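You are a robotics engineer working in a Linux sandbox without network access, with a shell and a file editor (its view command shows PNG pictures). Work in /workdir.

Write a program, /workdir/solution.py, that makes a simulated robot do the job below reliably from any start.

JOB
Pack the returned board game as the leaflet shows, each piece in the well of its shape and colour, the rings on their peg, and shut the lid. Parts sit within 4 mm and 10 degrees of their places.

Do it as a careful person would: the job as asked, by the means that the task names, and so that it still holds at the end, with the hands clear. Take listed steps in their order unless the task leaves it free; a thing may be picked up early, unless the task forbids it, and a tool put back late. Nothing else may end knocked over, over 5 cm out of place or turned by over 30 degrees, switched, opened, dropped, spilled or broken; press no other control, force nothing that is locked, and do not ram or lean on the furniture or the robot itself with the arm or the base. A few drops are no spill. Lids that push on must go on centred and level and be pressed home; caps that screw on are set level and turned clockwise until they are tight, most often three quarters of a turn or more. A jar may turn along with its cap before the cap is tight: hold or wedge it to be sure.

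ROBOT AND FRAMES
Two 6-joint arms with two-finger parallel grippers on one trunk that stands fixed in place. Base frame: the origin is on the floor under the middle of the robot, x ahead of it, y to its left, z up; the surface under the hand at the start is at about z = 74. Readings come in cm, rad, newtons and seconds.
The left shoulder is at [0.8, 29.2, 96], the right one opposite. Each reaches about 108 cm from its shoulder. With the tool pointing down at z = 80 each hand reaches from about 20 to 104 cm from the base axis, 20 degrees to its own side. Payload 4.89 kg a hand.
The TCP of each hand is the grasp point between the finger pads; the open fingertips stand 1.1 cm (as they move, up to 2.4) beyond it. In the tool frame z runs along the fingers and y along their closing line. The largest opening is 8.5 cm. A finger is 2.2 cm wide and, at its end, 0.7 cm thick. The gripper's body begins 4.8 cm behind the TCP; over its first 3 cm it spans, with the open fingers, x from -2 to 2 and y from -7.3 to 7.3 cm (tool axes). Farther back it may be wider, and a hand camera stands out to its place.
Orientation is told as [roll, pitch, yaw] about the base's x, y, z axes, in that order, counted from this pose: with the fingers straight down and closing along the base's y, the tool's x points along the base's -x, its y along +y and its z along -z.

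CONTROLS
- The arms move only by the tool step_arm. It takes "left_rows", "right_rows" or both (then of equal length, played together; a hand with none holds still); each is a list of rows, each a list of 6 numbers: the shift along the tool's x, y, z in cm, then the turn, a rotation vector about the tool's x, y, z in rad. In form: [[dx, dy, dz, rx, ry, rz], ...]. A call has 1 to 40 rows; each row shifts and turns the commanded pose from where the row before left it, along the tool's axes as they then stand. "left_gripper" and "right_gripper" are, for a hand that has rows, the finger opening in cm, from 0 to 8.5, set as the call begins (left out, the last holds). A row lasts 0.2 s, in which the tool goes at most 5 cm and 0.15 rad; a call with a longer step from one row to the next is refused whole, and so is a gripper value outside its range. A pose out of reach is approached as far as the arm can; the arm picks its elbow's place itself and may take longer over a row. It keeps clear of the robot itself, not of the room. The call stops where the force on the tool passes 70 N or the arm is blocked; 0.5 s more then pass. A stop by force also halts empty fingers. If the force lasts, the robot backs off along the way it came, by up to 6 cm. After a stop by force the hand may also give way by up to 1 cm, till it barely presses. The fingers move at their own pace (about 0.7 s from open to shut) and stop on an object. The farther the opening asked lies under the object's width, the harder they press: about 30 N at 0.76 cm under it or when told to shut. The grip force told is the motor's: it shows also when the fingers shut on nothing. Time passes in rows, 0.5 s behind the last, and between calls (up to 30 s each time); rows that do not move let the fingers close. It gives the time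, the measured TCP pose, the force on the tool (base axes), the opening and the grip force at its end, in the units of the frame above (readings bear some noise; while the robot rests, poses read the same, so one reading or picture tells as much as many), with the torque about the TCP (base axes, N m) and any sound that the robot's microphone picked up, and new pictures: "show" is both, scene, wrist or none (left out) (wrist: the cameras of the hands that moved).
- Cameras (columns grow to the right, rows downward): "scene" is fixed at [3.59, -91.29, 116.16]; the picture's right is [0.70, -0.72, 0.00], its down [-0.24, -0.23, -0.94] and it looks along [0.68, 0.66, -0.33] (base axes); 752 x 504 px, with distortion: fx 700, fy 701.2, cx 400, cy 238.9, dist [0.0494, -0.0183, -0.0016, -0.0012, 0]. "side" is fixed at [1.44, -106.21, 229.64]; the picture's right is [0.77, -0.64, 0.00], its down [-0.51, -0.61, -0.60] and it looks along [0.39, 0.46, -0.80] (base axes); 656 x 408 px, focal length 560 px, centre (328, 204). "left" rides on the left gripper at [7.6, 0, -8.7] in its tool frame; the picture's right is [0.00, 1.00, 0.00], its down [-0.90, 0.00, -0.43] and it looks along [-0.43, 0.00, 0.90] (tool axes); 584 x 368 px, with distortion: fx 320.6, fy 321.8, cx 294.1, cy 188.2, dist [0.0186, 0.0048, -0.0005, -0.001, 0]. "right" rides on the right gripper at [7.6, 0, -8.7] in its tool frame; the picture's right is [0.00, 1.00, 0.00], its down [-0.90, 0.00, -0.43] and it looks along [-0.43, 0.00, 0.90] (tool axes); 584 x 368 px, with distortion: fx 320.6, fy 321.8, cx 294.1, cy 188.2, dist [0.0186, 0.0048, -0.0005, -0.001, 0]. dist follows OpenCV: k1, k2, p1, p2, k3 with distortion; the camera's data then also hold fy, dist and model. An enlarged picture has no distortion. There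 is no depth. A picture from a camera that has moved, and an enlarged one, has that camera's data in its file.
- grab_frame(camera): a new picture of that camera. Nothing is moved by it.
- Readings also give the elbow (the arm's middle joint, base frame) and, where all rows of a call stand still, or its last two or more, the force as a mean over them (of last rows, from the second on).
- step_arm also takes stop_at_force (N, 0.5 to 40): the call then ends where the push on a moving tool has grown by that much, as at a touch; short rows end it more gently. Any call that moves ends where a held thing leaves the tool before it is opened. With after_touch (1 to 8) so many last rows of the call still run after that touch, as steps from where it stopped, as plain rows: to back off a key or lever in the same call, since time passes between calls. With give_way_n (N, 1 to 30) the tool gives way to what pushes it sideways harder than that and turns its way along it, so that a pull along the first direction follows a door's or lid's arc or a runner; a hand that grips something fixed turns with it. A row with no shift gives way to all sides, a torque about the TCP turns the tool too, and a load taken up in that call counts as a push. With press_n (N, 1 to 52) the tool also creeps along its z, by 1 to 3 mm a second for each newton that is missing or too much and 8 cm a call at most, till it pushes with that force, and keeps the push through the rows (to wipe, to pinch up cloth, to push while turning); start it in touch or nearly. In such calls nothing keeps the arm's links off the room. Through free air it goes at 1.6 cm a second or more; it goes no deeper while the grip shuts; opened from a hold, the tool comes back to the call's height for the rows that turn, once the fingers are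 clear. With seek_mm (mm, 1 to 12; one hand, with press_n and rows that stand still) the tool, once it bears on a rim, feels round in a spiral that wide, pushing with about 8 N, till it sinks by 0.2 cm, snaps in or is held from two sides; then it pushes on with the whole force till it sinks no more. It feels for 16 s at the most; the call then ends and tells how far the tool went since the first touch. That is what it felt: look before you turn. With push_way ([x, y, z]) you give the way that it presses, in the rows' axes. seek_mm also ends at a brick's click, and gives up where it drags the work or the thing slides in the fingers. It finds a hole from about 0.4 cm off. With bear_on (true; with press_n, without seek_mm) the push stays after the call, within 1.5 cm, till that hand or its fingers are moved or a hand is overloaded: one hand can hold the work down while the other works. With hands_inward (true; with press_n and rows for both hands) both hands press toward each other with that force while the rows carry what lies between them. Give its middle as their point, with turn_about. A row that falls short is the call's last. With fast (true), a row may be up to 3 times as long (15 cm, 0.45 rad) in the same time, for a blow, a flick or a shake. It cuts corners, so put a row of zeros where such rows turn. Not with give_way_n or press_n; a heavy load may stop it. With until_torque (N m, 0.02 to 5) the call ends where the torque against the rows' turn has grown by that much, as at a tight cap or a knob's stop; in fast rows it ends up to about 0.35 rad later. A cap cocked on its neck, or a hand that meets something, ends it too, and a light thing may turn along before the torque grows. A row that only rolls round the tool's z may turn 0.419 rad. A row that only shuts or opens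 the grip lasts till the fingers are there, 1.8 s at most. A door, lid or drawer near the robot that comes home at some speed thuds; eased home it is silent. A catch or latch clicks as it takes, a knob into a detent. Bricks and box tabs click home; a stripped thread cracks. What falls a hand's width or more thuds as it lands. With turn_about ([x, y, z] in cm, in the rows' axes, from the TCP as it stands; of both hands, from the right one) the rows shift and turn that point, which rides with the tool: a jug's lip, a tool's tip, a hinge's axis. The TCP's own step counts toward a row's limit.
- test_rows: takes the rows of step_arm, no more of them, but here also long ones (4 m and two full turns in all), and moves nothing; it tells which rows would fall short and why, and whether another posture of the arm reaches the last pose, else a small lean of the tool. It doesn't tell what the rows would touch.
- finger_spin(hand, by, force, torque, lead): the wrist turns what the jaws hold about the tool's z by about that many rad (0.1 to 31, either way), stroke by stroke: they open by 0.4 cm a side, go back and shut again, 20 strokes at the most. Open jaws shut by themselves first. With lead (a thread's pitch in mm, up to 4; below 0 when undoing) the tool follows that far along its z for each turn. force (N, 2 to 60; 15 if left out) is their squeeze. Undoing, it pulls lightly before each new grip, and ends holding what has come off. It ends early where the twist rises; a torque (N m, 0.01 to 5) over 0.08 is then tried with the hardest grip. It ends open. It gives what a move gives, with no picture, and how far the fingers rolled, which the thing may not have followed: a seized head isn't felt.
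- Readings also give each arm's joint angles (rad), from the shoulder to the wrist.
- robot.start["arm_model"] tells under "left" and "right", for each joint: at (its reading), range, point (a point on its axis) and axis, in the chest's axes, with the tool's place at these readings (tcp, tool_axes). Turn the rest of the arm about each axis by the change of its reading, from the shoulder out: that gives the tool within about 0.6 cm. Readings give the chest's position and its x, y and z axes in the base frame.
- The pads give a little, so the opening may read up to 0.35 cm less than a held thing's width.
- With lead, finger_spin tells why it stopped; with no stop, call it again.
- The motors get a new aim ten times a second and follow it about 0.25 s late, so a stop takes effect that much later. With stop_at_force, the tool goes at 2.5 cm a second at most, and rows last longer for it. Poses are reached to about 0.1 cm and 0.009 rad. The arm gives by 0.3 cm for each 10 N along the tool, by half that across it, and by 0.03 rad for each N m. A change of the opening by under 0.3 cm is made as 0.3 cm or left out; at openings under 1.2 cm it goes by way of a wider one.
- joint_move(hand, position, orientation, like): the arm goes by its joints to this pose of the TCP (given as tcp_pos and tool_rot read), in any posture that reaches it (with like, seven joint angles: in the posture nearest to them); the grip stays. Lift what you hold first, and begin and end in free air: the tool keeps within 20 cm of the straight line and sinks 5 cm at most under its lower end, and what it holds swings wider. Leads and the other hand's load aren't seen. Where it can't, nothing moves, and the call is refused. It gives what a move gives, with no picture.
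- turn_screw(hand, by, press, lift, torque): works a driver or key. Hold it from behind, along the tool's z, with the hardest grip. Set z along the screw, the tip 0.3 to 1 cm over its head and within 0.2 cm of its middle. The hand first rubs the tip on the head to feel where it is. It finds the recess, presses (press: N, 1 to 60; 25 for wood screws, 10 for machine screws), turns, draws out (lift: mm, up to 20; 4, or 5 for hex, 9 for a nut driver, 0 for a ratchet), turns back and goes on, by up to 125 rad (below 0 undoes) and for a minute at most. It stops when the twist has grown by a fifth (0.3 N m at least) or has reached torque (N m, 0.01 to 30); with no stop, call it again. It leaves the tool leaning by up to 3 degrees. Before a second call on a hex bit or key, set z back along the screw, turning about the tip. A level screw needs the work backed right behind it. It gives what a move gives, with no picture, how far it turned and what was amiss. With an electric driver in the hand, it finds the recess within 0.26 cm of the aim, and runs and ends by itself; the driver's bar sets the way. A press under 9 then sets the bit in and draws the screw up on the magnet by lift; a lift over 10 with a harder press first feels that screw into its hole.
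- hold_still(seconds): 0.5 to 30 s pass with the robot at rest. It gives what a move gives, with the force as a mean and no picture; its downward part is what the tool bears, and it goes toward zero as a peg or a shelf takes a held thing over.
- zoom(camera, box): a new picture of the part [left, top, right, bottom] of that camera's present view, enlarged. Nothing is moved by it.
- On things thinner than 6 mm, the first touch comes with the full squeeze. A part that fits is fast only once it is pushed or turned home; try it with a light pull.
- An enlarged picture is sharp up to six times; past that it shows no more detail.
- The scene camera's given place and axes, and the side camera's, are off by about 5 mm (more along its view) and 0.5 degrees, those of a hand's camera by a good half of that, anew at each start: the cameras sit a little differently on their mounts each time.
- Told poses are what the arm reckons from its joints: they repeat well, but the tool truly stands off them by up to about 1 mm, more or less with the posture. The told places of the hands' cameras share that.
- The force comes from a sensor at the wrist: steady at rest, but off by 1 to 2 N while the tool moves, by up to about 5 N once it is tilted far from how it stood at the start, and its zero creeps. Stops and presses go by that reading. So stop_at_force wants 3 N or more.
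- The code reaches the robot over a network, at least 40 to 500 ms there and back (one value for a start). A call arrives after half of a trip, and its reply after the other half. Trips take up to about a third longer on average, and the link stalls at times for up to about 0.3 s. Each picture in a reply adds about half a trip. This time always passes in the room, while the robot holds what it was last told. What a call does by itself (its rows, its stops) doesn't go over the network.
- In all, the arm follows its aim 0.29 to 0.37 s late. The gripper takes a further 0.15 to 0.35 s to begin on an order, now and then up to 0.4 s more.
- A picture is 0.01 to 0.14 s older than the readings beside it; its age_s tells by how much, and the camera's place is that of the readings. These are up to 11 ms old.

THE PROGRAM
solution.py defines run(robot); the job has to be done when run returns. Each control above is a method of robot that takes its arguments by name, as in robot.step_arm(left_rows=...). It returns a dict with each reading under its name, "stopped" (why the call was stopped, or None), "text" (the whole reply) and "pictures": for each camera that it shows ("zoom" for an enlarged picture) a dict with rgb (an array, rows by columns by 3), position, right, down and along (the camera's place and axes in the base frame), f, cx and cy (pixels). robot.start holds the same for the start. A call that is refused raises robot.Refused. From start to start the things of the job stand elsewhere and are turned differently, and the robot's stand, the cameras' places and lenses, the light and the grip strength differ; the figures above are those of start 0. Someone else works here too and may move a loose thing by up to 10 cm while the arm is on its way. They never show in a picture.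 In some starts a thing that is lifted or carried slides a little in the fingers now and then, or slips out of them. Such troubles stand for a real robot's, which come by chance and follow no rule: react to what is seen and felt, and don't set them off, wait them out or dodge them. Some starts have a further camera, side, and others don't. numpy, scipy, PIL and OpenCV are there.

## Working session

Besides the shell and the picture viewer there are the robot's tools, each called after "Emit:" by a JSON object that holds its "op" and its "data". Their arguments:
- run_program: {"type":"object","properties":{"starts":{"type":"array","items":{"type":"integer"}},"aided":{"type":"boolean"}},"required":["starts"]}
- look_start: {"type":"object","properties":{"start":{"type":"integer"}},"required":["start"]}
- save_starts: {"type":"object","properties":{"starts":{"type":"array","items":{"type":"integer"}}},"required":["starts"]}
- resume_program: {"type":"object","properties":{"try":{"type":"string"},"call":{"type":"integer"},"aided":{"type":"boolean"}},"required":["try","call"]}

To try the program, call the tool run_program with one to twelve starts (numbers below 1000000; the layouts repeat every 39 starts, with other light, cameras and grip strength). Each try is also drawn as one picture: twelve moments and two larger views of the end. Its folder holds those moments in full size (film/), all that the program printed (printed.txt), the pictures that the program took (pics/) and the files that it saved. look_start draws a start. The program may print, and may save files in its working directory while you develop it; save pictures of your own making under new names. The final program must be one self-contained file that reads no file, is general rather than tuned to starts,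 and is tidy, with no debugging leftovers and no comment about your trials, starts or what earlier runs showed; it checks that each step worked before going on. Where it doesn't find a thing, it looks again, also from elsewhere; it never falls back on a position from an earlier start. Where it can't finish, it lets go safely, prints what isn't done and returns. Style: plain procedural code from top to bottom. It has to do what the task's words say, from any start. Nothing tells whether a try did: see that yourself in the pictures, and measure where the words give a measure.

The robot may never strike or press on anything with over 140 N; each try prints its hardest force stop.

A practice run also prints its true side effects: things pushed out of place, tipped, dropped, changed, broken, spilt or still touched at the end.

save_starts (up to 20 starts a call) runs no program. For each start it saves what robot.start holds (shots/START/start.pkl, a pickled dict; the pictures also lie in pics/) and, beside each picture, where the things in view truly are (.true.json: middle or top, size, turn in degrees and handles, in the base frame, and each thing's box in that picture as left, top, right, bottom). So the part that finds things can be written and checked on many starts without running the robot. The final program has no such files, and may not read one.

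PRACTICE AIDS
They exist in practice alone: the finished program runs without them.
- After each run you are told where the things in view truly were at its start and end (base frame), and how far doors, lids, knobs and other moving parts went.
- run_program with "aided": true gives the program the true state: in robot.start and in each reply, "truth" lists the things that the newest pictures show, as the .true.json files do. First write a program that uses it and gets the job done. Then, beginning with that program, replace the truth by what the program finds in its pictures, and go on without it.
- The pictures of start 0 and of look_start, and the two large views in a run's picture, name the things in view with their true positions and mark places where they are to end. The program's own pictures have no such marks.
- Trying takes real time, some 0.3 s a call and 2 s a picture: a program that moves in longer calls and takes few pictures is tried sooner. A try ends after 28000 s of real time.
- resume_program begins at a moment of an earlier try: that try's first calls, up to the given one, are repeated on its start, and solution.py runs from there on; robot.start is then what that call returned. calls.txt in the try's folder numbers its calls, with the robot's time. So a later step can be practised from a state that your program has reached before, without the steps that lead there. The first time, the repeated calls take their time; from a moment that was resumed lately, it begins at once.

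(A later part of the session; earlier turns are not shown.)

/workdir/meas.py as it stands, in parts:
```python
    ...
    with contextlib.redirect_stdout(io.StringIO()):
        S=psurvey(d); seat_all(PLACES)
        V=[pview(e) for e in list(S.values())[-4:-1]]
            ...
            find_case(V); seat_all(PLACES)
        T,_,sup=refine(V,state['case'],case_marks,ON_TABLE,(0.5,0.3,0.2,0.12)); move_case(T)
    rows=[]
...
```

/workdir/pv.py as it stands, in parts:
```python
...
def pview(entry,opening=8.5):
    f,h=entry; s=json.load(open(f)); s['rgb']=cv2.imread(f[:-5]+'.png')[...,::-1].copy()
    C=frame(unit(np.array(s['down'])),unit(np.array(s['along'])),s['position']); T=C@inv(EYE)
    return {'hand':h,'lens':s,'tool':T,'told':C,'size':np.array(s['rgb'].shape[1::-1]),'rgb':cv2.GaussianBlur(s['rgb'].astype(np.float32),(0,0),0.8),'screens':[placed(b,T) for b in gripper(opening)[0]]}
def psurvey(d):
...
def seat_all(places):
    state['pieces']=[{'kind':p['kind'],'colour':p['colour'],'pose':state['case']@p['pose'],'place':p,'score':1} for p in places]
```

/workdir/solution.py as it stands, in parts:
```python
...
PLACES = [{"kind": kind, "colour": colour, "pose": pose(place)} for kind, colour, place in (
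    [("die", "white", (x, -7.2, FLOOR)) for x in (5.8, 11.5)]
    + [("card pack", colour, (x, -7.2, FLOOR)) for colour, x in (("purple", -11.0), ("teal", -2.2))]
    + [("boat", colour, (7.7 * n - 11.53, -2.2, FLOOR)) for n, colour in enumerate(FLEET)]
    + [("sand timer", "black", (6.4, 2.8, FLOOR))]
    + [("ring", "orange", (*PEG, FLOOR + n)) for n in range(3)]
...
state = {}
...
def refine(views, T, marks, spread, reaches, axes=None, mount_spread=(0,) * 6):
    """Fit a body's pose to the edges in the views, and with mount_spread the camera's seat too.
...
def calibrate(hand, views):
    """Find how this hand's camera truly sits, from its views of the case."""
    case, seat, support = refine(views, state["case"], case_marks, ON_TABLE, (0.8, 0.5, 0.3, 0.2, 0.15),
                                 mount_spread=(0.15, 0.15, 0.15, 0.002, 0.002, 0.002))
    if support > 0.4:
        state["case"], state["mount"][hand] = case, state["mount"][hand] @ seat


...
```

Emit:
{"op": "run_program", "data": {"starts": [132,133,134,135,136,137,138,139,140,141,142,143]}}

```text
start 132: the program ran to its end; ended at 1381 s after 520 calls; force stops 0; side effects: none; picture: runs/046_start132/film.png
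truly, at the start (base frame, cm): wooden game case middle [71.7, -5.3, 76.2], turned -90.0 degrees; purple card pack middle [66.1, 39.9, 76.1], turned 132.0 degrees; teal card pack middle [86.2, -40.7, 76.1], turned -1.0 degrees; white die middle [82.1, 46.9, 74.9], turned 69.0 degrees; white die middle [60.0, 20.8, 74.9], turned 24.0 degrees; red boat middle [56.6, 12.0, 75.3], turned 113.0 degrees; blue boat middle [57.5, -12.8, 75.3], turned -98.0 degrees; green boat middle [87.9, 16.5, 75.3], turned 92.0 degrees; yellow boat middle [53.8, -37.5, 75.3], turned 49.0 degrees; island tile middle [65.3, 21.4, 74.9], turned -175.0 degrees; island tile middle [75.2, -29.9, 74.9], turned -27.0 degrees; island tile middle [75.7, 31.8, 74.9], turned 19.0 degrees; life ring middle [76.7, 24.8, 74.5], turned 142.0 degrees; life ring middle [66.0, 31.1, 74.5], turned 145.0 degrees; life ring middle [69.0, -43.2, 74.5], turned -13.0 degrees; sand timer middle [59.6, -53.4, 76.2], turned 16.0 degrees
truly, at the end (base frame, cm): wooden game case middle [71.7, -5.3, 76.2], turned -90.0 degrees; purple card pack middle [64.5, 5.8, 76.7], turned 91.0 degrees; teal card pack middle [64.5, -3.2, 76.7], turned 90.0 degrees; white die middle [64.5, -16.9, 75.5], turned 90.0 degrees; white die middle [64.5, -11.0, 75.5], turned 0.0 degrees; red boat middle [69.6, 6.2, 75.9], turned -90.0 degrees; blue boat middle [69.5, -1.4, 75.9], turned -90.0 degrees; green boat middle [69.5, -9.1, 75.9], turned -90.0 degrees; yellow boat middle [69.4, -16.9, 75.9], turned -90.0 degrees; island tile middle [74.5, 6.5, 75.5], turned -150.0 degrees; island tile middle [74.5, -6.7, 75.5], turned -30.0 degrees; island tile middle [74.5, -0.1, 75.5], turned 30.0 degrees; life ring middle [75.7, -16.8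, 77.1], turned 141.0 degrees; life ring middle [75.8, -16.9, 76.1], turned 135.0 degrees; life ring middle [75.7, -16.8, 75.1], turned -14.0 degrees; sand timer middle [74.5, -11.7, 76.8], turned 30.0 degrees
The teal card pack slipped out of the fingers.

start 133: the program ran to its end; ended at 1238 s after 446 calls; force stops 0; side effects: none; picture: runs/046_start133/film.png
truly, at the start (base frame, cm): wooden game case middle [82.2, 1.1, 76.2], turned -106.0 degrees; purple card pack middle [69.9, 40.4, 76.1], turned -4.0 degrees; teal card pack middle [80.0, -34.2, 76.1], turned -161.0 degrees; white die middle [75.8, 34.4, 74.9], turned -62.0 degrees; white die middle [83.9, 33.8, 74.9], turned 45.0 degrees; red boat middle [72.6, 45.7, 75.3], turned -146.0 degrees; blue boat middle [62.6, -6.5, 75.3], turned -83.0 degrees; green boat middle [56.6, 53.5, 75.3], turned -11.0 degrees; yellow boat middle [85.4, -22.8, 75.3], turned -34.0 degrees; island tile middle [59.4, 46.8, 74.9], turned 0.0 degrees; island tile middle [69.3, -29.8, 74.9], turned -88.0 degrees; island tile middle [76.2, 55.8, 74.9], turned 51.0 degrees; life ring middle [55.8, 30.8, 74.5], turned -177.0 degrees; life ring middle [86.9, 41.9, 74.5], turned -71.0 degrees; life ring middle [56.1, -27.2, 74.5], turned 144.0 degrees; sand timer middle [78.7, -28.3, 76.2], turned 157.0 degrees
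truly, at the end (base frame, cm): wooden game case middle [82.2, 1.1, 76.2], turned -106.0 degrees; purple card pack middle [78.3, 13.7, 76.7], turned 73.0 degrees; teal card pack middle [75.9, 5.2, 76.7], turned -106.0 degrees; white die middle [72.1, -8.0, 75.5], turned -106.0 degrees; white die middle [73.7, -2.5, 75.5], turned 74.0 degrees; red boat middle [83.2, 12.8, 75.9], turned -106.0 degrees; blue boat middle [81.1, 5.4, 75.9], turned -106.0 degrees; green boat middle [79.0, -2.1, 75.9], turned -105.0 degrees; yellow boat middle [76.8, -9.4, 75.9], turned -106.0 degrees; island tile middle [84.5, -1.0, 75.5], turned 14.0 degrees; island tile middle [86.3, 5.3, 75.5], turned -106.0 degrees; island tile middle [88.2, 11.7, 75.5], turned 74.0 degrees; life ring middle [82.8, -11.1, 76.1], turned -180.0 degrees; life ring middle [82.8, -11.2, 77.1], turned -85.0 degrees; life ring middle [82.8, -11.1, 75.1], turned 150.0 degrees; sand timer middle [83.2, -5.8, 76.8], turned 134.0 degrees

start 134: the program ran to its end; ended at 1376 s after 503 calls; force stops 0; side effects: none; picture: runs/046_start134/film.png
truly, at the start (base frame, cm): wooden game case middle [70.8, 0.3, 76.2], turned -91.0 degrees; purple card pack middle [69.5, 23.8, 76.1], turned -123.0 degrees; teal card pack middle [66.0, -38.4, 76.1], turned -22.0 degrees; white die middle [90.4, 12.3, 74.9], turned -12.0 degrees; white die middle [74.8, 20.2, 74.9], turned -1.0 degrees; red boat middle [92.9, 25.6, 75.3], turned 66.0 degrees; blue boat middle [92.3, -34.2, 75.3], turned -73.0 degrees; green boat middle [67.9, 36.4, 75.3], turned -29.0 degrees; yellow boat middle [77.0, -30.0, 75.3], turned -94.0 degrees; island tile middle [60.6, 48.6, 74.9], turned -9.0 degrees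; island tile middle [95.9, -41.3, 74.9], turned -15.0 degrees; island tile middle [77.4, 39.0, 74.9], turned -75.0 degrees; life ring middle [87.4, -1.8, 74.5], turned -104.0 degrees; life ring middle [82.7, 31.4, 74.5], turned -151.0 degrees; life ring middle [79.2, -20.6, 74.5], turned -72.0 degrees; sand timer middle [68.8, -21.0, 76.2], turned 2.0 degrees
truly, at the end (base frame, cm): wooden game case middle [70.8, 0.3, 76.2], turned -91.0 degrees; purple card pack middle [63.8, 11.4, 76.7], turned -91.0 degrees; teal card pack middle [63.6, 2.6, 76.7], turned -91.0 degrees; white die middle [63.5, -11.2, 75.5], turned 0.0 degrees; white die middle [63.6, -5.5, 75.5], turned -1.0 degrees; red boat middle [68.7, 11.9, 75.9], turned -91.0 degrees; blue boat middle [68.7, 4.1, 75.9], turned -91.0 degrees; green boat middle [68.5, -3.5, 75.9], turned -91.0 degrees; yellow boat middle [68.5, -11.3, 75.9], turned -91.0 degrees; island tile middle [73.7, 5.5, 75.5], turned -30.0 degrees; island tile middle [73.6, -1.1, 75.5], turned 30.0 degrees; island tile middle [73.7, 12.1, 75.5], turned -91.0 degrees; life ring middle [74.7, -11.4, 76.1], turned -105.0 degrees; life ring middle [74.7, -11.3, 77.1], turned -151.0 degrees; life ring middle [74.7, -11.3, 75.1], turned -75.0 degrees; sand timer middle [73.5, -6.2, 76.8], turned -31.0 degrees

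start 135: the program ran to its end; ended at 1228 s after 461 calls; force stops 0; side effects: none; picture: runs/046_start135/film.png
truly, at the start (base frame, cm): wooden game case middle [74.6, -6.1, 76.2], turned -83.0 degrees; purple card pack middle [86.4, 35.7, 76.1], turned 123.0 degrees; teal card pack middle [91.9, -46.5, 76.1], turned -166.0 degrees; white die middle [79.5, 38.5, 74.9], turned 70.0 degrees; white die middle [98.2, 13.2, 74.9], turned -47.0 degrees; red boat middle [83.4, 19.5, 75.3], turned 78.0 degrees; blue boat middle [71.1, -29.9, 75.3], turned -29.0 degrees; green boat middle [64.4, 17.8, 75.3], turned -88.0 degrees; yellow boat middle [74.0, -39.1, 75.3], turned 125.0 degrees; island tile middle [67.8, 31.3, 74.9], turned 81.0 degrees; island tile middle [62.4, -45.7, 74.9], turned 145.0 degrees; island tile middle [65.7, 41.9, 74.9], turned -94.0 degrees; life ring middle [76.7, 31.8, 74.5], turned 10.0 degrees; life ring middle [89.3, 22.0, 74.5], turned -159.0 degrees; life ring middle [70.7, -54.5, 74.5], turned -17.0 degrees; sand timer middle [80.1, -30.0, 76.2], turned -124.0 degrees
truly, at the end (base frame, cm): wooden game case middle [74.6, -6.0, 76.2], turned -83.0 degrees; purple card pack middle [66.2, 4.0, 76.7], turned 97.0 degrees; teal card pack middle [67.2, -4.7, 76.7], turned -83.0 degrees; white die middle [68.2, -12.7, 75.5], turned 96.0 degrees; white die middle [68.7, -18.3, 75.5], turned -83.0 degrees; red boat middle [71.1, 5.1, 75.9], turned -84.0 degrees; blue boat middle [71.9, -2.5, 75.9], turned -83.0 degrees; green boat middle [72.7, -10.2, 75.9], turned -84.0 degrees; yellow boat middle [73.7, -17.7, 75.9], turned -83.0 degrees; island tile middle [76.0, 6.1, 75.5], turned 96.0 degrees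; island tile middle [77.5, -7.1, 75.5], turned 96.0 degrees; island tile middle [76.7, -0.6, 75.5], turned -84.0 degrees; life ring middle [79.8, -17.0, 76.1], turned -1.0 degrees; life ring middle [79.8, -17.1, 75.1], turned 171.0 degrees; life ring middle [79.8, -17.2, 77.1], turned -12.0 degrees; sand timer middle [78.1, -12.0, 76.8], turned -143.0 degrees

start 136: the program ran to its end; ended at 1225 s after 427 calls; force stops 0; side effects: none; picture: runs/046_start136/film.png
truly, at the start (base frame, cm): wooden game case middle [73.7, 5.8, 76.2], turned -84.0 degrees; purple card pack middle [75.5, 32.2, 76.1], turned 157.0 degrees; teal card pack middle [64.2, -17.8, 76.1], turned 2.0 degrees; white die middle [56.2, 15.6, 74.9], turned 27.0 degrees; white die middle [82.6, 38.0, 74.9], turned 82.0 degrees; red boat middle [66.5, 29.0, 75.3], turned 97.0 degrees; blue boat middle [54.1, -6.3, 75.3], turned -123.0 degrees; green boat middle [57.6, 42.4, 75.3], turned 81.0 degrees; yellow boat middle [87.5, -18.2, 75.3], turned -91.0 degrees; island tile middle [59.9, 33.8, 74.9], turned 18.0 degrees; island tile middle [80.9, -31.7, 74.9], turned -113.0 degrees; island tile middle [87.1, 50.9, 74.9], turned -104.0 degrees; life ring middle [57.9, 48.5, 74.5], turned 178.0 degrees; life ring middle [70.2, 42.0, 74.5], turned 142.0 degrees; life ring middle [57.7, -29.0, 74.5], turned 102.0 degrees; sand timer middle [55.6, -14.2, 76.2], turned -80.0 degrees
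truly, at the end (base frame, cm): wooden game case middle [73.7, 5.8, 76.2], turned -84.0 degrees; purple card pack middle [65.4, 15.9, 76.7], turned 97.0 degrees; teal card pack middle [66.3, 7.1, 76.7], turned -83.0 degrees; white die middle [67.2, -0.9, 75.5], turned 6.0 degrees; white die middle [67.7, -6.5, 75.5], turned 97.0 degrees; red boat middle [70.3, 17.0, 75.9], turned -84.0 degrees; blue boat middle [71.0, 9.3, 75.9], turned -84.0 degrees; green boat middle [72.0, 1.7, 75.9], turned -84.0 degrees; yellow boat middle [72.7, -6.0, 75.9], turned -83.0 degrees; island tile middle [75.2, 17.8, 75.5], turned 36.0 degrees; island tile middle [76.6, 4.7, 75.5], turned -144.0 degrees; island tile middle [75.9, 11.2, 75.5], turned -84.0 degrees; life ring middle [79.0, -5.4, 77.1], turned -178.0 degrees; life ring middle [78.9, -5.3, 76.1], turned 156.0 degrees; life ring middle [78.9, -5.4, 75.1], turned 109.0 degrees; sand timer middle [77.2, -0.3, 76.8], turned -83.0 degrees

start 137: the program ran to its end; ended at 1287 s after 430 calls; force stops 0; side effects: none; picture: runs/046_start137/film.png
truly, at the start (base frame, cm): wooden game case middle [72.8, -4.1, 76.2], turned -82.0 degrees; purple card pack middle [77.2, 29.6, 76.1], turned -60.0 degrees; teal card pack middle [85.7, -40.5, 76.1], turned 33.0 degrees; white die middle [85.4, 34.5, 74.9], turned -168.0 degrees; white die middle [79.9, 36.9, 74.9], turned -11.0 degrees; red boat middle [87.9, 19.1, 75.3], turned 15.0 degrees; blue boat middle [64.4, -27.2, 75.3], turned -102.0 degrees; green boat middle [78.5, 49.2, 75.3], turned -132.0 degrees; yellow boat middle [63.0, -41.9, 75.3], turned 15.0 degrees; island tile middle [73.7, 20.3, 74.9], turned -24.0 degrees; island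 tile middle [82.2, -31.8, 74.9], turned -12.0 degrees; island tile middle [58.5, 42.8, 74.9], turned 18.0 degrees; life ring middle [63.2, 25.4, 74.5], turned -137.0 degrees; life ring middle [80.5, 20.5, 74.5], turned 39.0 degrees; life ring middle [57.1, -28.0, 74.5], turned 144.0 degrees; sand timer middle [70.1, -58.0, 76.2], turned 80.0 degrees
truly, at the end (base frame, cm): wooden game case middle [72.8, -4.1, 76.2], turned -82.0 degrees; purple card pack middle [64.2, 5.6, 76.7], turned -82.0 degrees; teal card pack middle [65.3, -3.0, 76.7], turned 99.0 degrees; white die middle [67.4, -16.7, 75.5], turned -172.0 degrees; white die middle [66.6, -10.9, 75.5], turned 9.0 degrees; red boat middle [69.0, 7.0, 75.9], turned -81.0 degrees; blue boat middle [70.1, -0.7, 75.9], turned -82.0 degrees; green boat middle [71.3, -8.3, 75.9], turned -82.0 degrees; yellow boat middle [72.3, -16.0, 75.9], turned -82.0 degrees; island tile middle [73.9, 7.9, 75.5], turned -21.0 degrees; island tile middle [74.8, 1.4, 75.5], turned -21.0 degrees; island tile middle [75.8, -5.1, 75.5], turned 38.0 degrees; life ring middle [78.5, -15.0, 76.1], turned -145.0 degrees; life ring middle [78.4, -15.1, 77.1], turned 18.0 degrees; life ring middle [78.4, -15.0, 75.1], turned 152.0 degrees; sand timer middle [76.6, -10.0, 76.8], turned 99.0 degrees

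start 138: the program ran to its end; ended at 1571 s after 507 calls; force stops 0; side effects: none; picture: runs/046_start138/film.png
truly, at the start (base frame, cm): wooden game case middle [78.1, -5.5, 76.2], turned -89.0 degrees; purple card pack middle [63.3, 35.9, 76.1], turned -8.0 degrees; teal card pack middle [70.7, -30.0, 76.1], turned 64.0 degrees; white die middle [82.8, 23.4, 74.9], turned -99.0 degrees; white die middle [95.8, 43.0, 74.9], turned 166.0 degrees; red boat middle [62.2, 14.6, 75.3], turned 128.0 degrees; blue boat middle [83.5, -40.1, 75.3], turned -23.0 degrees; green boat middle [84.8, 31.0, 75.3], turned -168.0 degrees; yellow boat middle [99.8, -19.6, 75.3], turned 108.0 degrees; island tile middle [63.8, 30.4, 74.9], turned -104.0 degrees; island tile middle [59.1, -26.8, 74.9], turned -81.0 degrees; island tile middle [92.6, 35.0, 74.9], turned -8.0 degrees; life ring middle [75.3, 21.1, 74.5], turned 28.0 degrees; life ring middle [62.1, 22.9, 74.5], turned -142.0 degrees; life ring middle [63.1, -39.9, 74.5], turned -132.0 degrees; sand timer middle [70.2, -42.0, 76.2], turned -27.0 degrees
truly, at the end (base frame, cm): wooden game case middle [78.1, -5.6, 76.2], turned -89.0 degrees; purple card pack middle [70.7, 5.3, 76.7], turned -89.0 degrees; teal card pack middle [70.8, -3.5, 76.7], turned 91.0 degrees; white die middle [71.0, -11.5, 75.5], turned -89.0 degrees; white die middle [71.0, -17.2, 75.5], turned -180.0 degrees; red boat middle [75.8, 5.9, 75.9], turned -89.0 degrees; blue boat middle [75.8, -1.8, 75.9], turned -89.0 degrees; green boat middle [76.0, -9.5, 75.9], turned -89.0 degrees; yellow boat middle [76.0, -17.3, 75.9], turned -89.0 degrees; island tile middle [80.7, 6.2, 75.5], turned -89.0 degrees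; island tile middle [80.9, -7.0, 75.5], turned -89.0 degrees; island tile middle [80.8, -0.3, 75.5], turned -29.0 degrees; life ring middle [82.3, -17.1, 77.1], turned 30.0 degrees; life ring middle [82.3, -17.1, 76.1], turned -148.0 degrees; life ring middle [82.1, -17.1, 75.1], turned -117.0 degrees; sand timer middle [80.9, -11.9, 76.8], turned -29.0 degrees
The red boat slipped out of the fingers.
The orange ring slipped out of the fingers.

start 139: the program ran to its end; ended at 1430 s after 483 calls; force stops 0; side effects: none; picture: runs/046_start139/film.png
truly, at the start (base frame, cm): wooden game case middle [77.6, -2.6, 76.2], turned -87.0 degrees; purple card pack middle [63.2, 38.9, 76.1], turned -13.0 degrees; teal card pack middle [61.3, -11.3, 76.1], turned 87.0 degrees; white die middle [91.6, 39.2, 74.9], turned -177.0 degrees; white die middle [81.5, 49.8, 74.9], turned -22.0 degrees; red boat middle [92.1, 47.9, 75.3], turned 58.0 degrees; blue boat middle [69.5, -30.6, 75.3], turned 70.0 degrees; green boat middle [94.8, 17.6, 75.3], turned -121.0 degrees; yellow boat middle [77.6, -37.0, 75.3], turned -176.0 degrees; island tile middle [64.4, 19.9, 74.9], turned -140.0 degrees; island tile middle [67.7, -46.3, 74.9], turned 24.0 degrees; island tile middle [76.1, 44.5, 74.9], turned 160.0 degrees; life ring middle [68.9, 27.3, 74.5], turned 15.0 degrees; life ring middle [82.4, 22.1, 74.5], turned -17.0 degrees; life ring middle [62.1, -29.2, 74.5], turned 144.0 degrees; sand timer middle [101.3, -22.5, 76.2], turned -179.0 degrees
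truly, at the end (base frame, cm): wooden game case middle [77.6, -2.6, 76.2], turned -87.0 degrees; purple card pack middle [69.7, 7.9, 76.7], turned -86.0 degrees; teal card pack middle [70.3, -1.0, 76.7], turned 93.0 degrees; white die middle [70.8, -8.8, 75.5], turned -176.0 degrees; white die middle [71.2, -14.6, 75.5], turned 4.0 degrees; red boat middle [74.7, 8.7, 75.9], turned -86.0 degrees; blue boat middle [75.2, 1.0, 75.9], turned -86.0 degrees; green boat middle [75.6, -6.6, 75.9], turned -87.0 degrees; yellow boat middle [76.1, -14.3, 75.9], turned -86.0 degrees; island tile middle [79.7, 9.2, 75.5], turned -147.0 degrees; island tile middle [80.5, -3.8, 75.5], turned -27.0 degrees; island tile middle [80.1, 2.6, 75.5], turned 153.0 degrees; life ring middle [82.4, -14.0, 76.1], turned 21.0 degrees; life ring middle [82.3, -13.9, 77.1], turned -29.0 degrees; life ring middle [82.3, -14.0, 75.1], turned 147.0 degrees; sand timer middle [80.8, -8.9, 76.8], turned -147.0 degrees

start 140: the program ran to its end; ended at 1405 s after 486 calls; force stops 0; side effects: none; picture: runs/046_start140/film.png
truly, at the start (base frame, cm): wooden game case middle [80.8, -0.6, 76.2], turned -86.0 degrees; purple card pack middle [65.6, 34.5, 76.1], turned 50.0 degrees; teal card pack middle [69.8, -32.1, 76.1], turned -19.0 degrees; white die middle [71.5, 54.8, 74.9], turned 180.0 degrees; white die middle [78.9, 26.4, 74.9], turned 179.0 degrees; red boat middle [85.6, 38.8, 75.3], turned 91.0 degrees; blue boat middle [75.7, -23.2, 75.3], turned -98.0 degrees; green boat middle [66.2, 21.8, 75.3], turned -120.0 degrees; yellow boat middle [96.5, -42.0, 75.3], turned 84.0 degrees; island tile middle [59.9, 14.1, 74.9], turned 139.0 degrees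; island tile middle [110.1, -24.0, 74.9], turned -144.0 degrees; island tile middle [74.1, 31.8, 74.9], turned 83.0 degrees; life ring middle [59.6, 21.8, 74.5], turned 79.0 degrees; life ring middle [87.5, 28.8, 74.5], turned -42.0 degrees; life ring middle [82.7, -45.8, 74.5], turned -27.0 degrees; sand timer middle [69.6, -25.9, 76.2], turned 132.0 degrees
truly, at the end (base frame, cm): wooden game case middle [80.8, -0.6, 76.2], turned -86.0 degrees; purple card pack middle [72.9, 9.9, 76.7], turned 94.0 degrees; teal card pack middle [73.4, 1.1, 76.7], turned -87.0 degrees; white die middle [73.9, -6.9, 75.5], turned -176.0 degrees; white die middle [74.4, -12.6, 75.5], turned -176.0 degrees; red boat middle [77.9, 10.7, 75.9], turned -86.0 degrees; blue boat middle [78.4, 3.1, 75.9], turned -86.0 degrees; green boat middle [78.8, -4.6, 75.9], turned -86.0 degrees; yellow boat middle [79.3, -12.2, 75.9], turned -86.0 degrees; island tile middle [82.8, 11.4, 75.5], turned 154.0 degrees; island tile middle [83.7, -1.8, 75.5], turned -86.0 degrees; island tile middle [83.2, 4.8, 75.5], turned 94.0 degrees; life ring middle [85.5, -11.9, 76.1], turned 82.0 degrees; life ring middle [85.5, -11.9, 77.1], turned -38.0 degrees; life ring middle [85.6, -11.9, 75.1], turned -23.0 degrees; sand timer middle [84.0, -6.7, 76.8], turned 153.0 degrees

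start 141: the program ran to its end; ended at 1347 s after 493 calls; force stops 0; side effects: none; picture: runs/046_start141/film.png
truly, at the start (base frame, cm): wooden game case middle [73.0, 0.4, 76.2], turned -92.0 degrees; purple card pack middle [55.3, 42.4, 76.1], turned -61.0 degrees; teal card pack middle [54.2, -16.4, 76.1], turned 103.0 degrees; white die middle [92.7, 15.8, 74.9], turned -160.0 degrees; white die middle [80.7, 40.5, 74.9], turned -179.0 degrees; red boat middle [60.1, 23.4, 75.3], turned 83.0 degrees; blue boat middle [96.1, -12.2, 75.3], turned 32.0 degrees; green boat middle [75.8, 35.3, 75.3], turned 125.0 degrees; yellow boat middle [68.8, -42.4, 75.3], turned -146.0 degrees; island tile middle [67.6, 24.5, 74.9], turned 48.0 degrees; island tile middle [61.5, -25.3, 74.9], turned -147.0 degrees; island tile middle [66.3, 40.7, 74.9], turned -101.0 degrees; life ring middle [74.9, 28.6, 74.5], turned 109.0 degrees; life ring middle [70.9, 54.0, 74.5], turned 33.0 degrees; life ring middle [81.4, -29.1, 74.5], turned 49.0 degrees; sand timer middle [74.4, -30.9, 76.2], turned 11.0 degrees
truly, at the end (base frame, cm): wooden game case middle [73.0, 0.5, 76.2], turned -92.0 degrees; purple card pack middle [66.3, 11.7, 76.7], turned -93.0 degrees; teal card pack middle [65.8, 3.0, 76.7], turned 88.0 degrees; white die middle [65.3, -10.7, 75.5], turned 178.0 degrees; white die middle [65.6, -5.0, 75.5], turned 178.0 degrees; red boat middle [71.2, 12.2, 75.9], turned -93.0 degrees; blue boat middle [71.0, 4.4, 75.9], turned -93.0 degrees; green boat middle [70.7, -3.3, 75.9], turned -92.0 degrees; yellow boat middle [70.3, -11.0, 75.9], turned -92.0 degrees; island tile middle [76.2, 12.2, 75.5], turned 27.0 degrees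; island tile middle [75.8, -1.0, 75.5], turned -153.0 degrees; island tile middle [76.0, 5.6, 75.5], turned -92.0 degrees; life ring middle [76.5, -11.3, 76.1], turned 106.0 degrees; life ring middle [76.6, -11.2, 77.1], turned 29.0 degrees; life ring middle [76.5, -11.2, 75.1], turned 42.0 degrees; sand timer middle [75.6, -6.0, 76.8], turned 28.0 degrees

start 142: the program ran to its end; ended at 1328 s after 515 calls; force stops 0; side effects: none; picture: runs/046_start142/film.png
truly, at the start (base frame, cm): wooden game case middle [68.9, 5.7, 76.2], turned -92.0 degrees; purple card pack middle [70.2, 42.4, 76.1], turned 36.0 degrees; teal card pack middle [94.0, -17.6, 76.1], turned 76.0 degrees; white die middle [59.8, 47.4, 74.9], turned 80.0 degrees; white die middle [73.3, 56.1, 74.9], turned -13.0 degrees; red boat middle [64.6, 54.5, 75.3], turned 4.0 degrees; blue boat middle [68.1, -26.0, 75.3], turned 73.0 degrees; green boat middle [77.4, 37.4, 75.3], turned -111.0 degrees; yellow boat middle [67.0, -43.6, 75.3], turned -143.0 degrees; island tile middle [58.9, 28.6, 74.9], turned -3.0 degrees; island tile middle [58.8, -25.0, 74.9], turned -8.0 degrees; island tile middle [83.8, 43.4, 74.9], turned 117.0 degrees; life ring middle [61.3, 36.4, 74.5], turned 89.0 degrees; life ring middle [91.4, 46.1, 74.5], turned 92.0 degrees; life ring middle [70.8, -34.7, 74.5], turned -114.0 degrees; sand timer middle [81.8, -29.4, 76.2], turned 51.0 degrees
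truly, at the end (base frame, cm): wooden game case middle [68.9, 5.7, 76.2], turned -92.0 degrees; purple card pack middle [62.0, 16.9, 76.7], turned 88.0 degrees; teal card pack middle [61.8, 8.1, 76.7], turned -91.0 degrees; white die middle [61.5, 0.1, 75.5], turned 88.0 degrees; white die middle [61.3, -5.6, 75.5], turned -2.0 degrees; red boat middle [67.1, 17.2, 75.9], turned -91.0 degrees; blue boat middle [66.9, 9.6, 75.9], turned -92.0 degrees; green boat middle [66.6, 1.8, 75.9], turned -91.0 degrees; yellow boat middle [66.4, -5.8, 75.9], turned -92.0 degrees; island tile middle [72.1, 17.4, 75.5], turned -32.0 degrees; island tile middle [71.7, 4.2, 75.5], turned -32.0 degrees; island tile middle [71.8, 10.8, 75.5], turned 88.0 degrees; life ring middle [72.6, -6.1, 76.1], turned 73.0 degrees; life ring middle [72.6, -6.1, 77.1], turned 97.0 degrees; life ring middle [72.6, -6.0, 75.1], turned -115.0 degrees; sand timer middle [71.6, -0.8, 76.8], turned 29.0 degrees
The teal card pack slipped out of the fingers.

start 143: the program ran to its end; ended at 1335 s after 449 calls; force stops 0; side effects: none; picture: runs/046_start143/film.png
truly, at the start (base frame, cm): wooden game case middle [79.1, -7.0, 76.2], turned -89.0 degrees; purple card pack middle [79.1, 16.5, 76.1], turned -10.0 degrees; teal card pack middle [82.2, -36.5, 76.1], turned -162.0 degrees; white die middle [63.9, 11.7, 74.9], turned 100.0 degrees; white die middle [80.3, 26.7, 74.9], turned -114.0 degrees; red boat middle [64.4, 25.9, 75.3], turned 172.0 degrees; blue boat middle [74.6, -39.8, 75.3], turned -120.0 degrees; green boat middle [93.4, 29.9, 75.3], turned 132.0 degrees; yellow boat middle [81.2, -45.1, 75.3], turned -154.0 degrees; island tile middle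 [87.6, 17.1, 74.9], turned -30.0 degrees; island tile middle [90.2, -37.6, 74.9], turned 93.0 degrees; island tile middle [66.8, 37.6, 74.9], turned 135.0 degrees; life ring middle [86.1, 28.8, 74.5], turned -165.0 degrees; life ring middle [67.4, 17.9, 74.5], turned 4.0 degrees; life ring middle [66.6, -40.8, 74.5], turned 80.0 degrees; sand timer middle [70.2, -48.3, 76.2], turned 59.0 degrees
truly, at the end (base frame, cm): wooden game case middle [79.1, -7.0, 76.2], turned -89.0 degrees; purple card pack middle [71.8, 3.8, 76.7], turned -89.0 degrees; teal card pack middle [71.9, -4.9, 76.7], turned -89.0 degrees; white die middle [72.1, -13.0, 75.5], turned 91.0 degrees; white die middle [72.1, -18.6, 75.5], turned -90.0 degrees; red boat middle [76.7, 4.4, 75.9], turned -89.0 degrees; blue boat middle [76.9, -3.2, 75.9], turned -89.0 degrees; green boat middle [77.0, -10.9, 75.9], turned -89.0 degrees; yellow boat middle [77.1, -18.6, 75.9], turned -89.0 degrees; island tile middle [81.8, 4.8, 75.5], turned -29.0 degrees; island tile middle [81.9, -8.4, 75.5], turned 91.0 degrees; island tile middle [81.8, -1.7, 75.5], turned 151.0 degrees; life ring middle [83.3, -18.5, 77.1], turned -164.0 degrees; life ring middle [83.3, -18.5, 76.1], turned 5.0 degrees; life ring middle [83.4, -18.6, 75.1], turned 78.0 degrees; sand timer middle [82.0, -13.4, 76.8], turned 31.0 degrees
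```

```bash
cd /workdir && export OMP_NUM_THREADS=1 && python3 - <<'EOF'
s=open('meas.py').read()
s=s.replace("        T,_,sup=refine(V","        for h in {v['hand'] for v in V}:\n            for _ in range(2): calibrate(h,[v for v in V if v['hand']==h]+[pview(e) for e in list(S.values())[:14] if e[1]==h]) if norm(state['case'][:2,3]-first[:2,3])<0.3 else 0\n        seat_all(PLACES)\n        T,_,sup=refine(V").replace("S=psurvey(d); seat_all(PLACES)","S=psurvey(d); seat_all(PLACES); first=state['case']")
open('meas2.py','w').write(s)
EOF
python3 meas2.py 046; python3 - <<'EOF'
import cv2,numpy as np
ims=[cv2.resize(cv2.imread(f'/workdir/runs/046_start{s}/film.png')[600:1000,0:640],(480,300)) for s in range(132,144)]
cv2.imwrite('/workdir/v/b.png',np.vstack([np.hstack(ims[k:k+3]) for k in range(0,12,3)]))
EOF
grep -H . runs/041_*/printed.txt runs/046_*/printed.txt; cmp solution.py runs/046_start143/solution.py && echo same
```

```text
046_start132 case 0.98 | worst off 2.2 mm (black sand timer) | worst turn 4.2 deg (black sand timer) | least edges 0.77 (black sand timer) | beacons 0.6mm/1 0.3mm/1 0.7mm/2 0.3mm/0
046_start133 case 0.78 | worst off 2.7 mm (white die) | worst turn 6.8 deg (orange ring) | least edges 0.60 (blue beacon) | beacons 1.3mm/1 1.7mm/3 0.9mm/0 0.6mm/3
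046_start134 case 1.00 | worst off 1.4 mm (green boat) | worst turn 1.6 deg (green island) | least edges 0.71 (black sand timer) | beacons 1.0mm/0 0.7mm/1 0.7mm/1 0.8mm/0
046_start135 case 0.99 | worst off 2.2 mm (green boat) | worst turn 4.2 deg (teal card pack) | least edges 0.74 (black sand timer) | beacons 0.3mm/2 0.9mm/0 0.9mm/1 0.8mm/2
046_start136 case 0.99 | worst off 1.8 mm (blue boat) | worst turn 5.2 deg (black sand timer) | least edges 0.69 (black sand timer) | beacons 1.2mm/1 1.0mm/2 1.2mm/3 0.6mm/0
046_start137 case 0.99 | worst off 1.4 mm (yellow boat) | worst turn 2.3 deg (white die) | least edges 0.73 (black sand timer) | beacons 0.5mm/0 0.5mm/2 0.6mm/1 0.7mm/1
046_start138 case 0.99 | worst off 1.3 mm (yellow boat) | worst turn 2.2 deg (green beacon) | least edges 0.69 (black sand timer) | beacons 1.0mm/1 1.2mm/1 1.3mm/2 1.1mm/0
046_start139 case 1.00 | worst off 2.7 mm (black sand timer) | worst turn 7.8 deg (black sand timer) | least edges 0.72 (black sand timer) | beacons 1.2mm/1 1.0mm/2 0.4mm/1 0.6mm/0
046_start140 case 0.99 | worst off 1.9 mm (black sand timer) | worst turn 6.2 deg (black sand timer) | least edges 0.61 (black sand timer) | beacons 0.7mm/2 0.9mm/1 0.5mm/2 0.8mm/1
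046_start141 case 1.00 | worst off 2.1 mm (black sand timer) | worst turn 5.3 deg (black sand timer) | least edges 0.68 (black sand timer) | beacons 0.6mm/1 0.6mm/1 0.8mm/0 0.4mm/1
046_start142 case 1.00 | worst off 2.1 mm (black sand timer) | worst turn 3.6 deg (purple card pack) | least edges 0.69 (black sand timer) | beacons 1.0mm/1 0.6mm/1 1.0mm/1 1.0mm/0
046_start143 case 0.99 | worst off 1.4 mm (blue boat) | worst turn 2.4 deg (red boat) | least edges 0.62 (black sand timer) | beacons 0.9mm/2 1.1mm/1 0.3mm/1 0.9mm/1
runs/041_start120/printed.txt:The green island slipped out of the fingers.
runs/046_start132/printed.txt:The teal card pack slipped out of the fingers.
runs/046_start138/printed.txt:The red boat slipped out of the fingers.
runs/046_start138/printed.txt:The orange ring slipped out of the fingers.
runs/046_start142/printed.txt:The teal card pack slipped out of the fingers.
same
```

View /workdir/v/a.png

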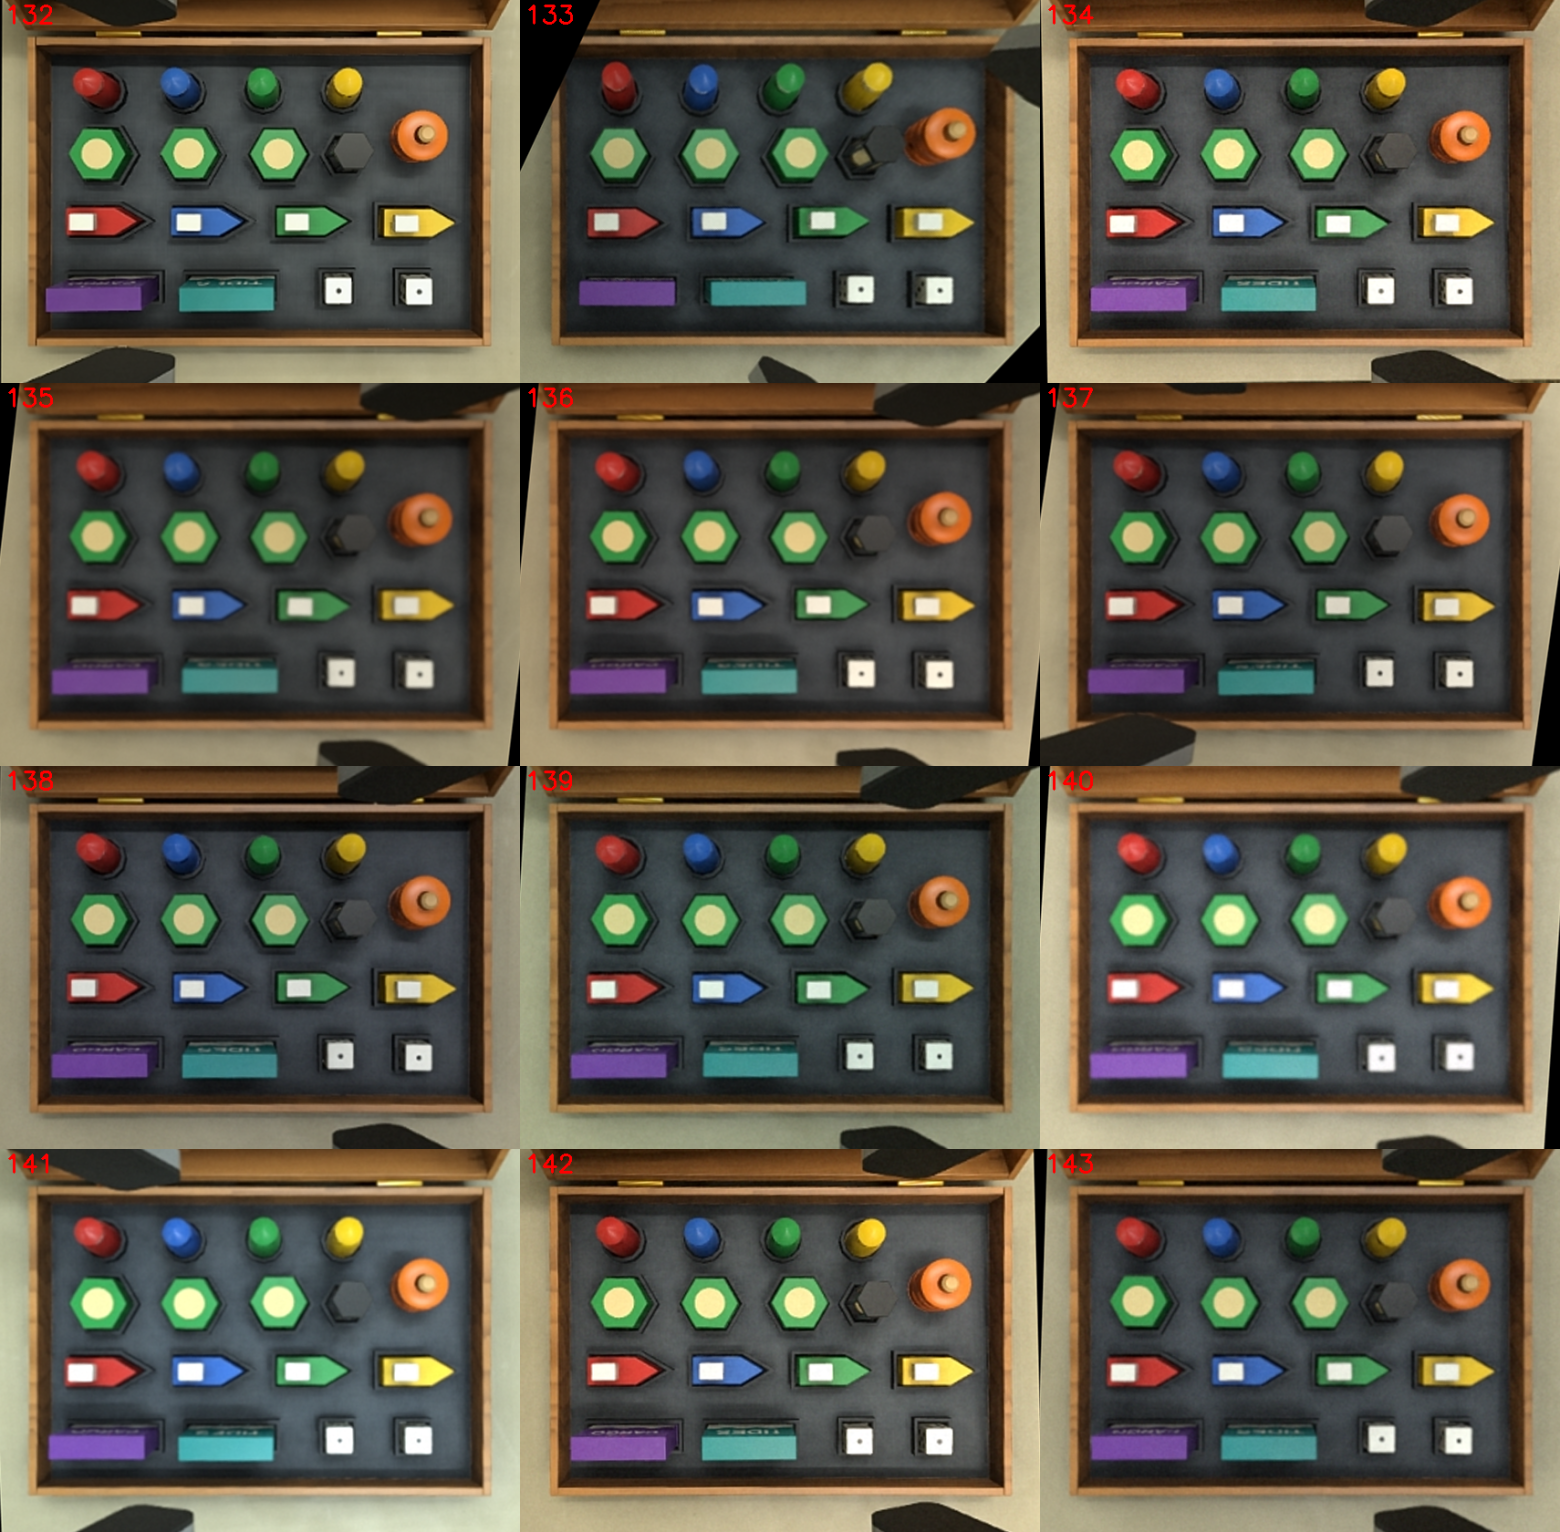

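View /workdir/v/b.png

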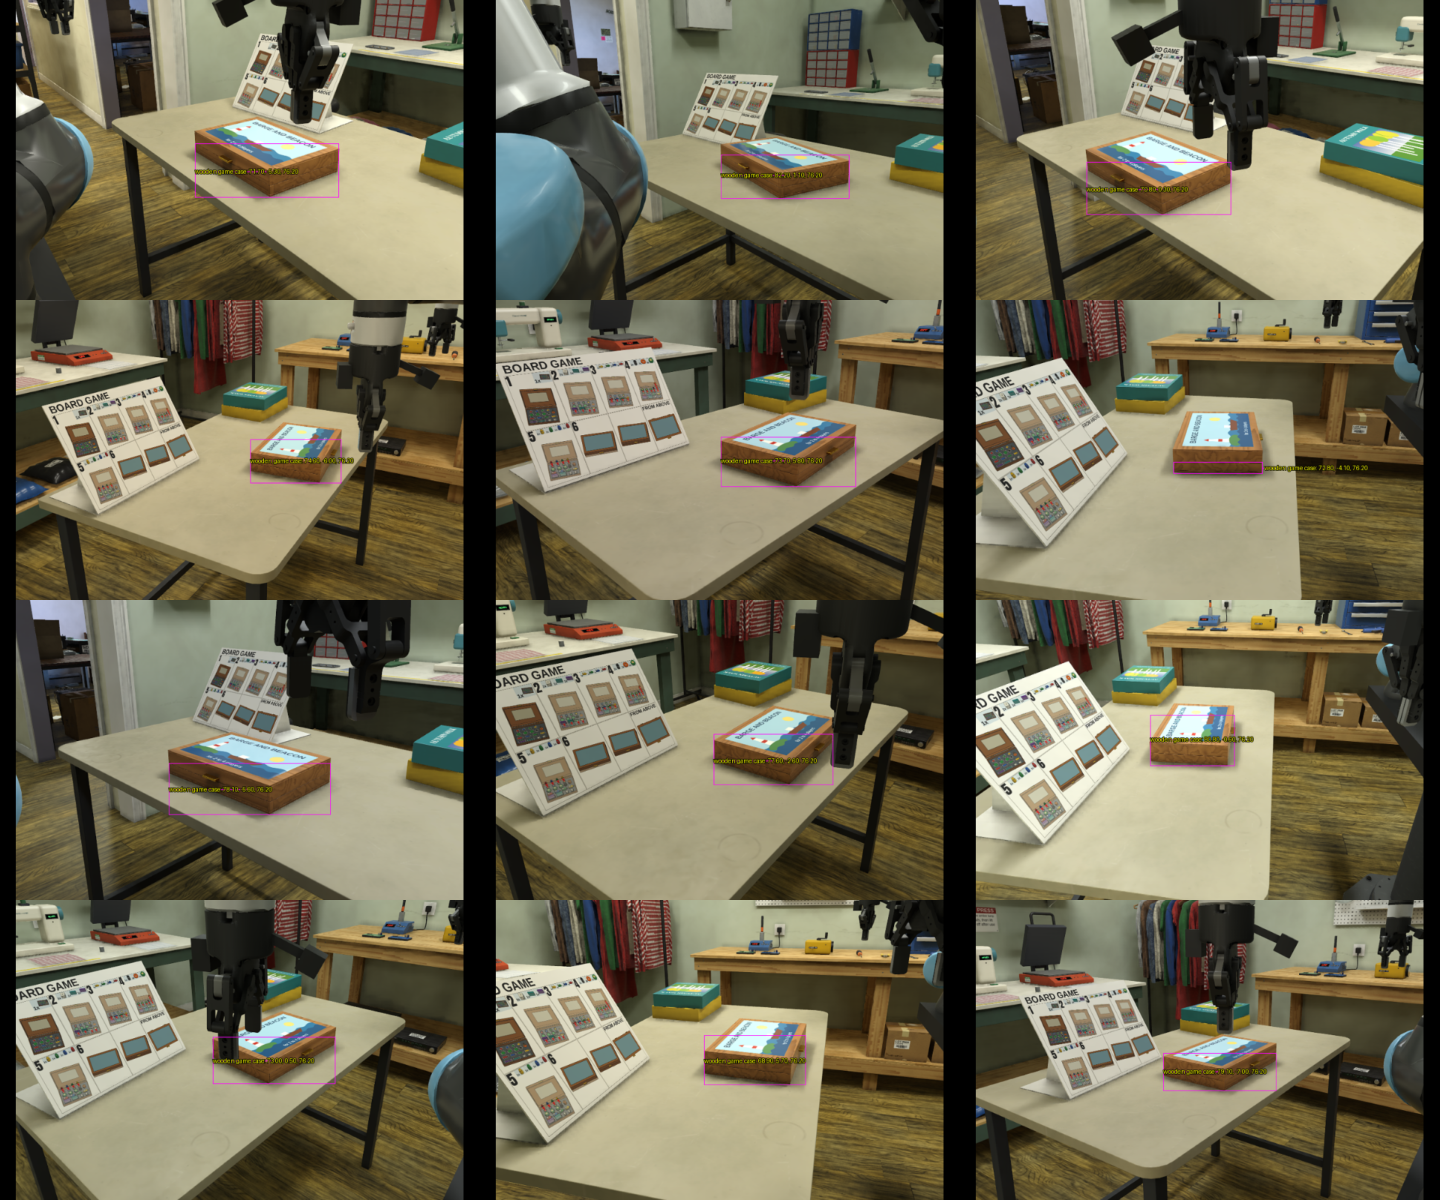

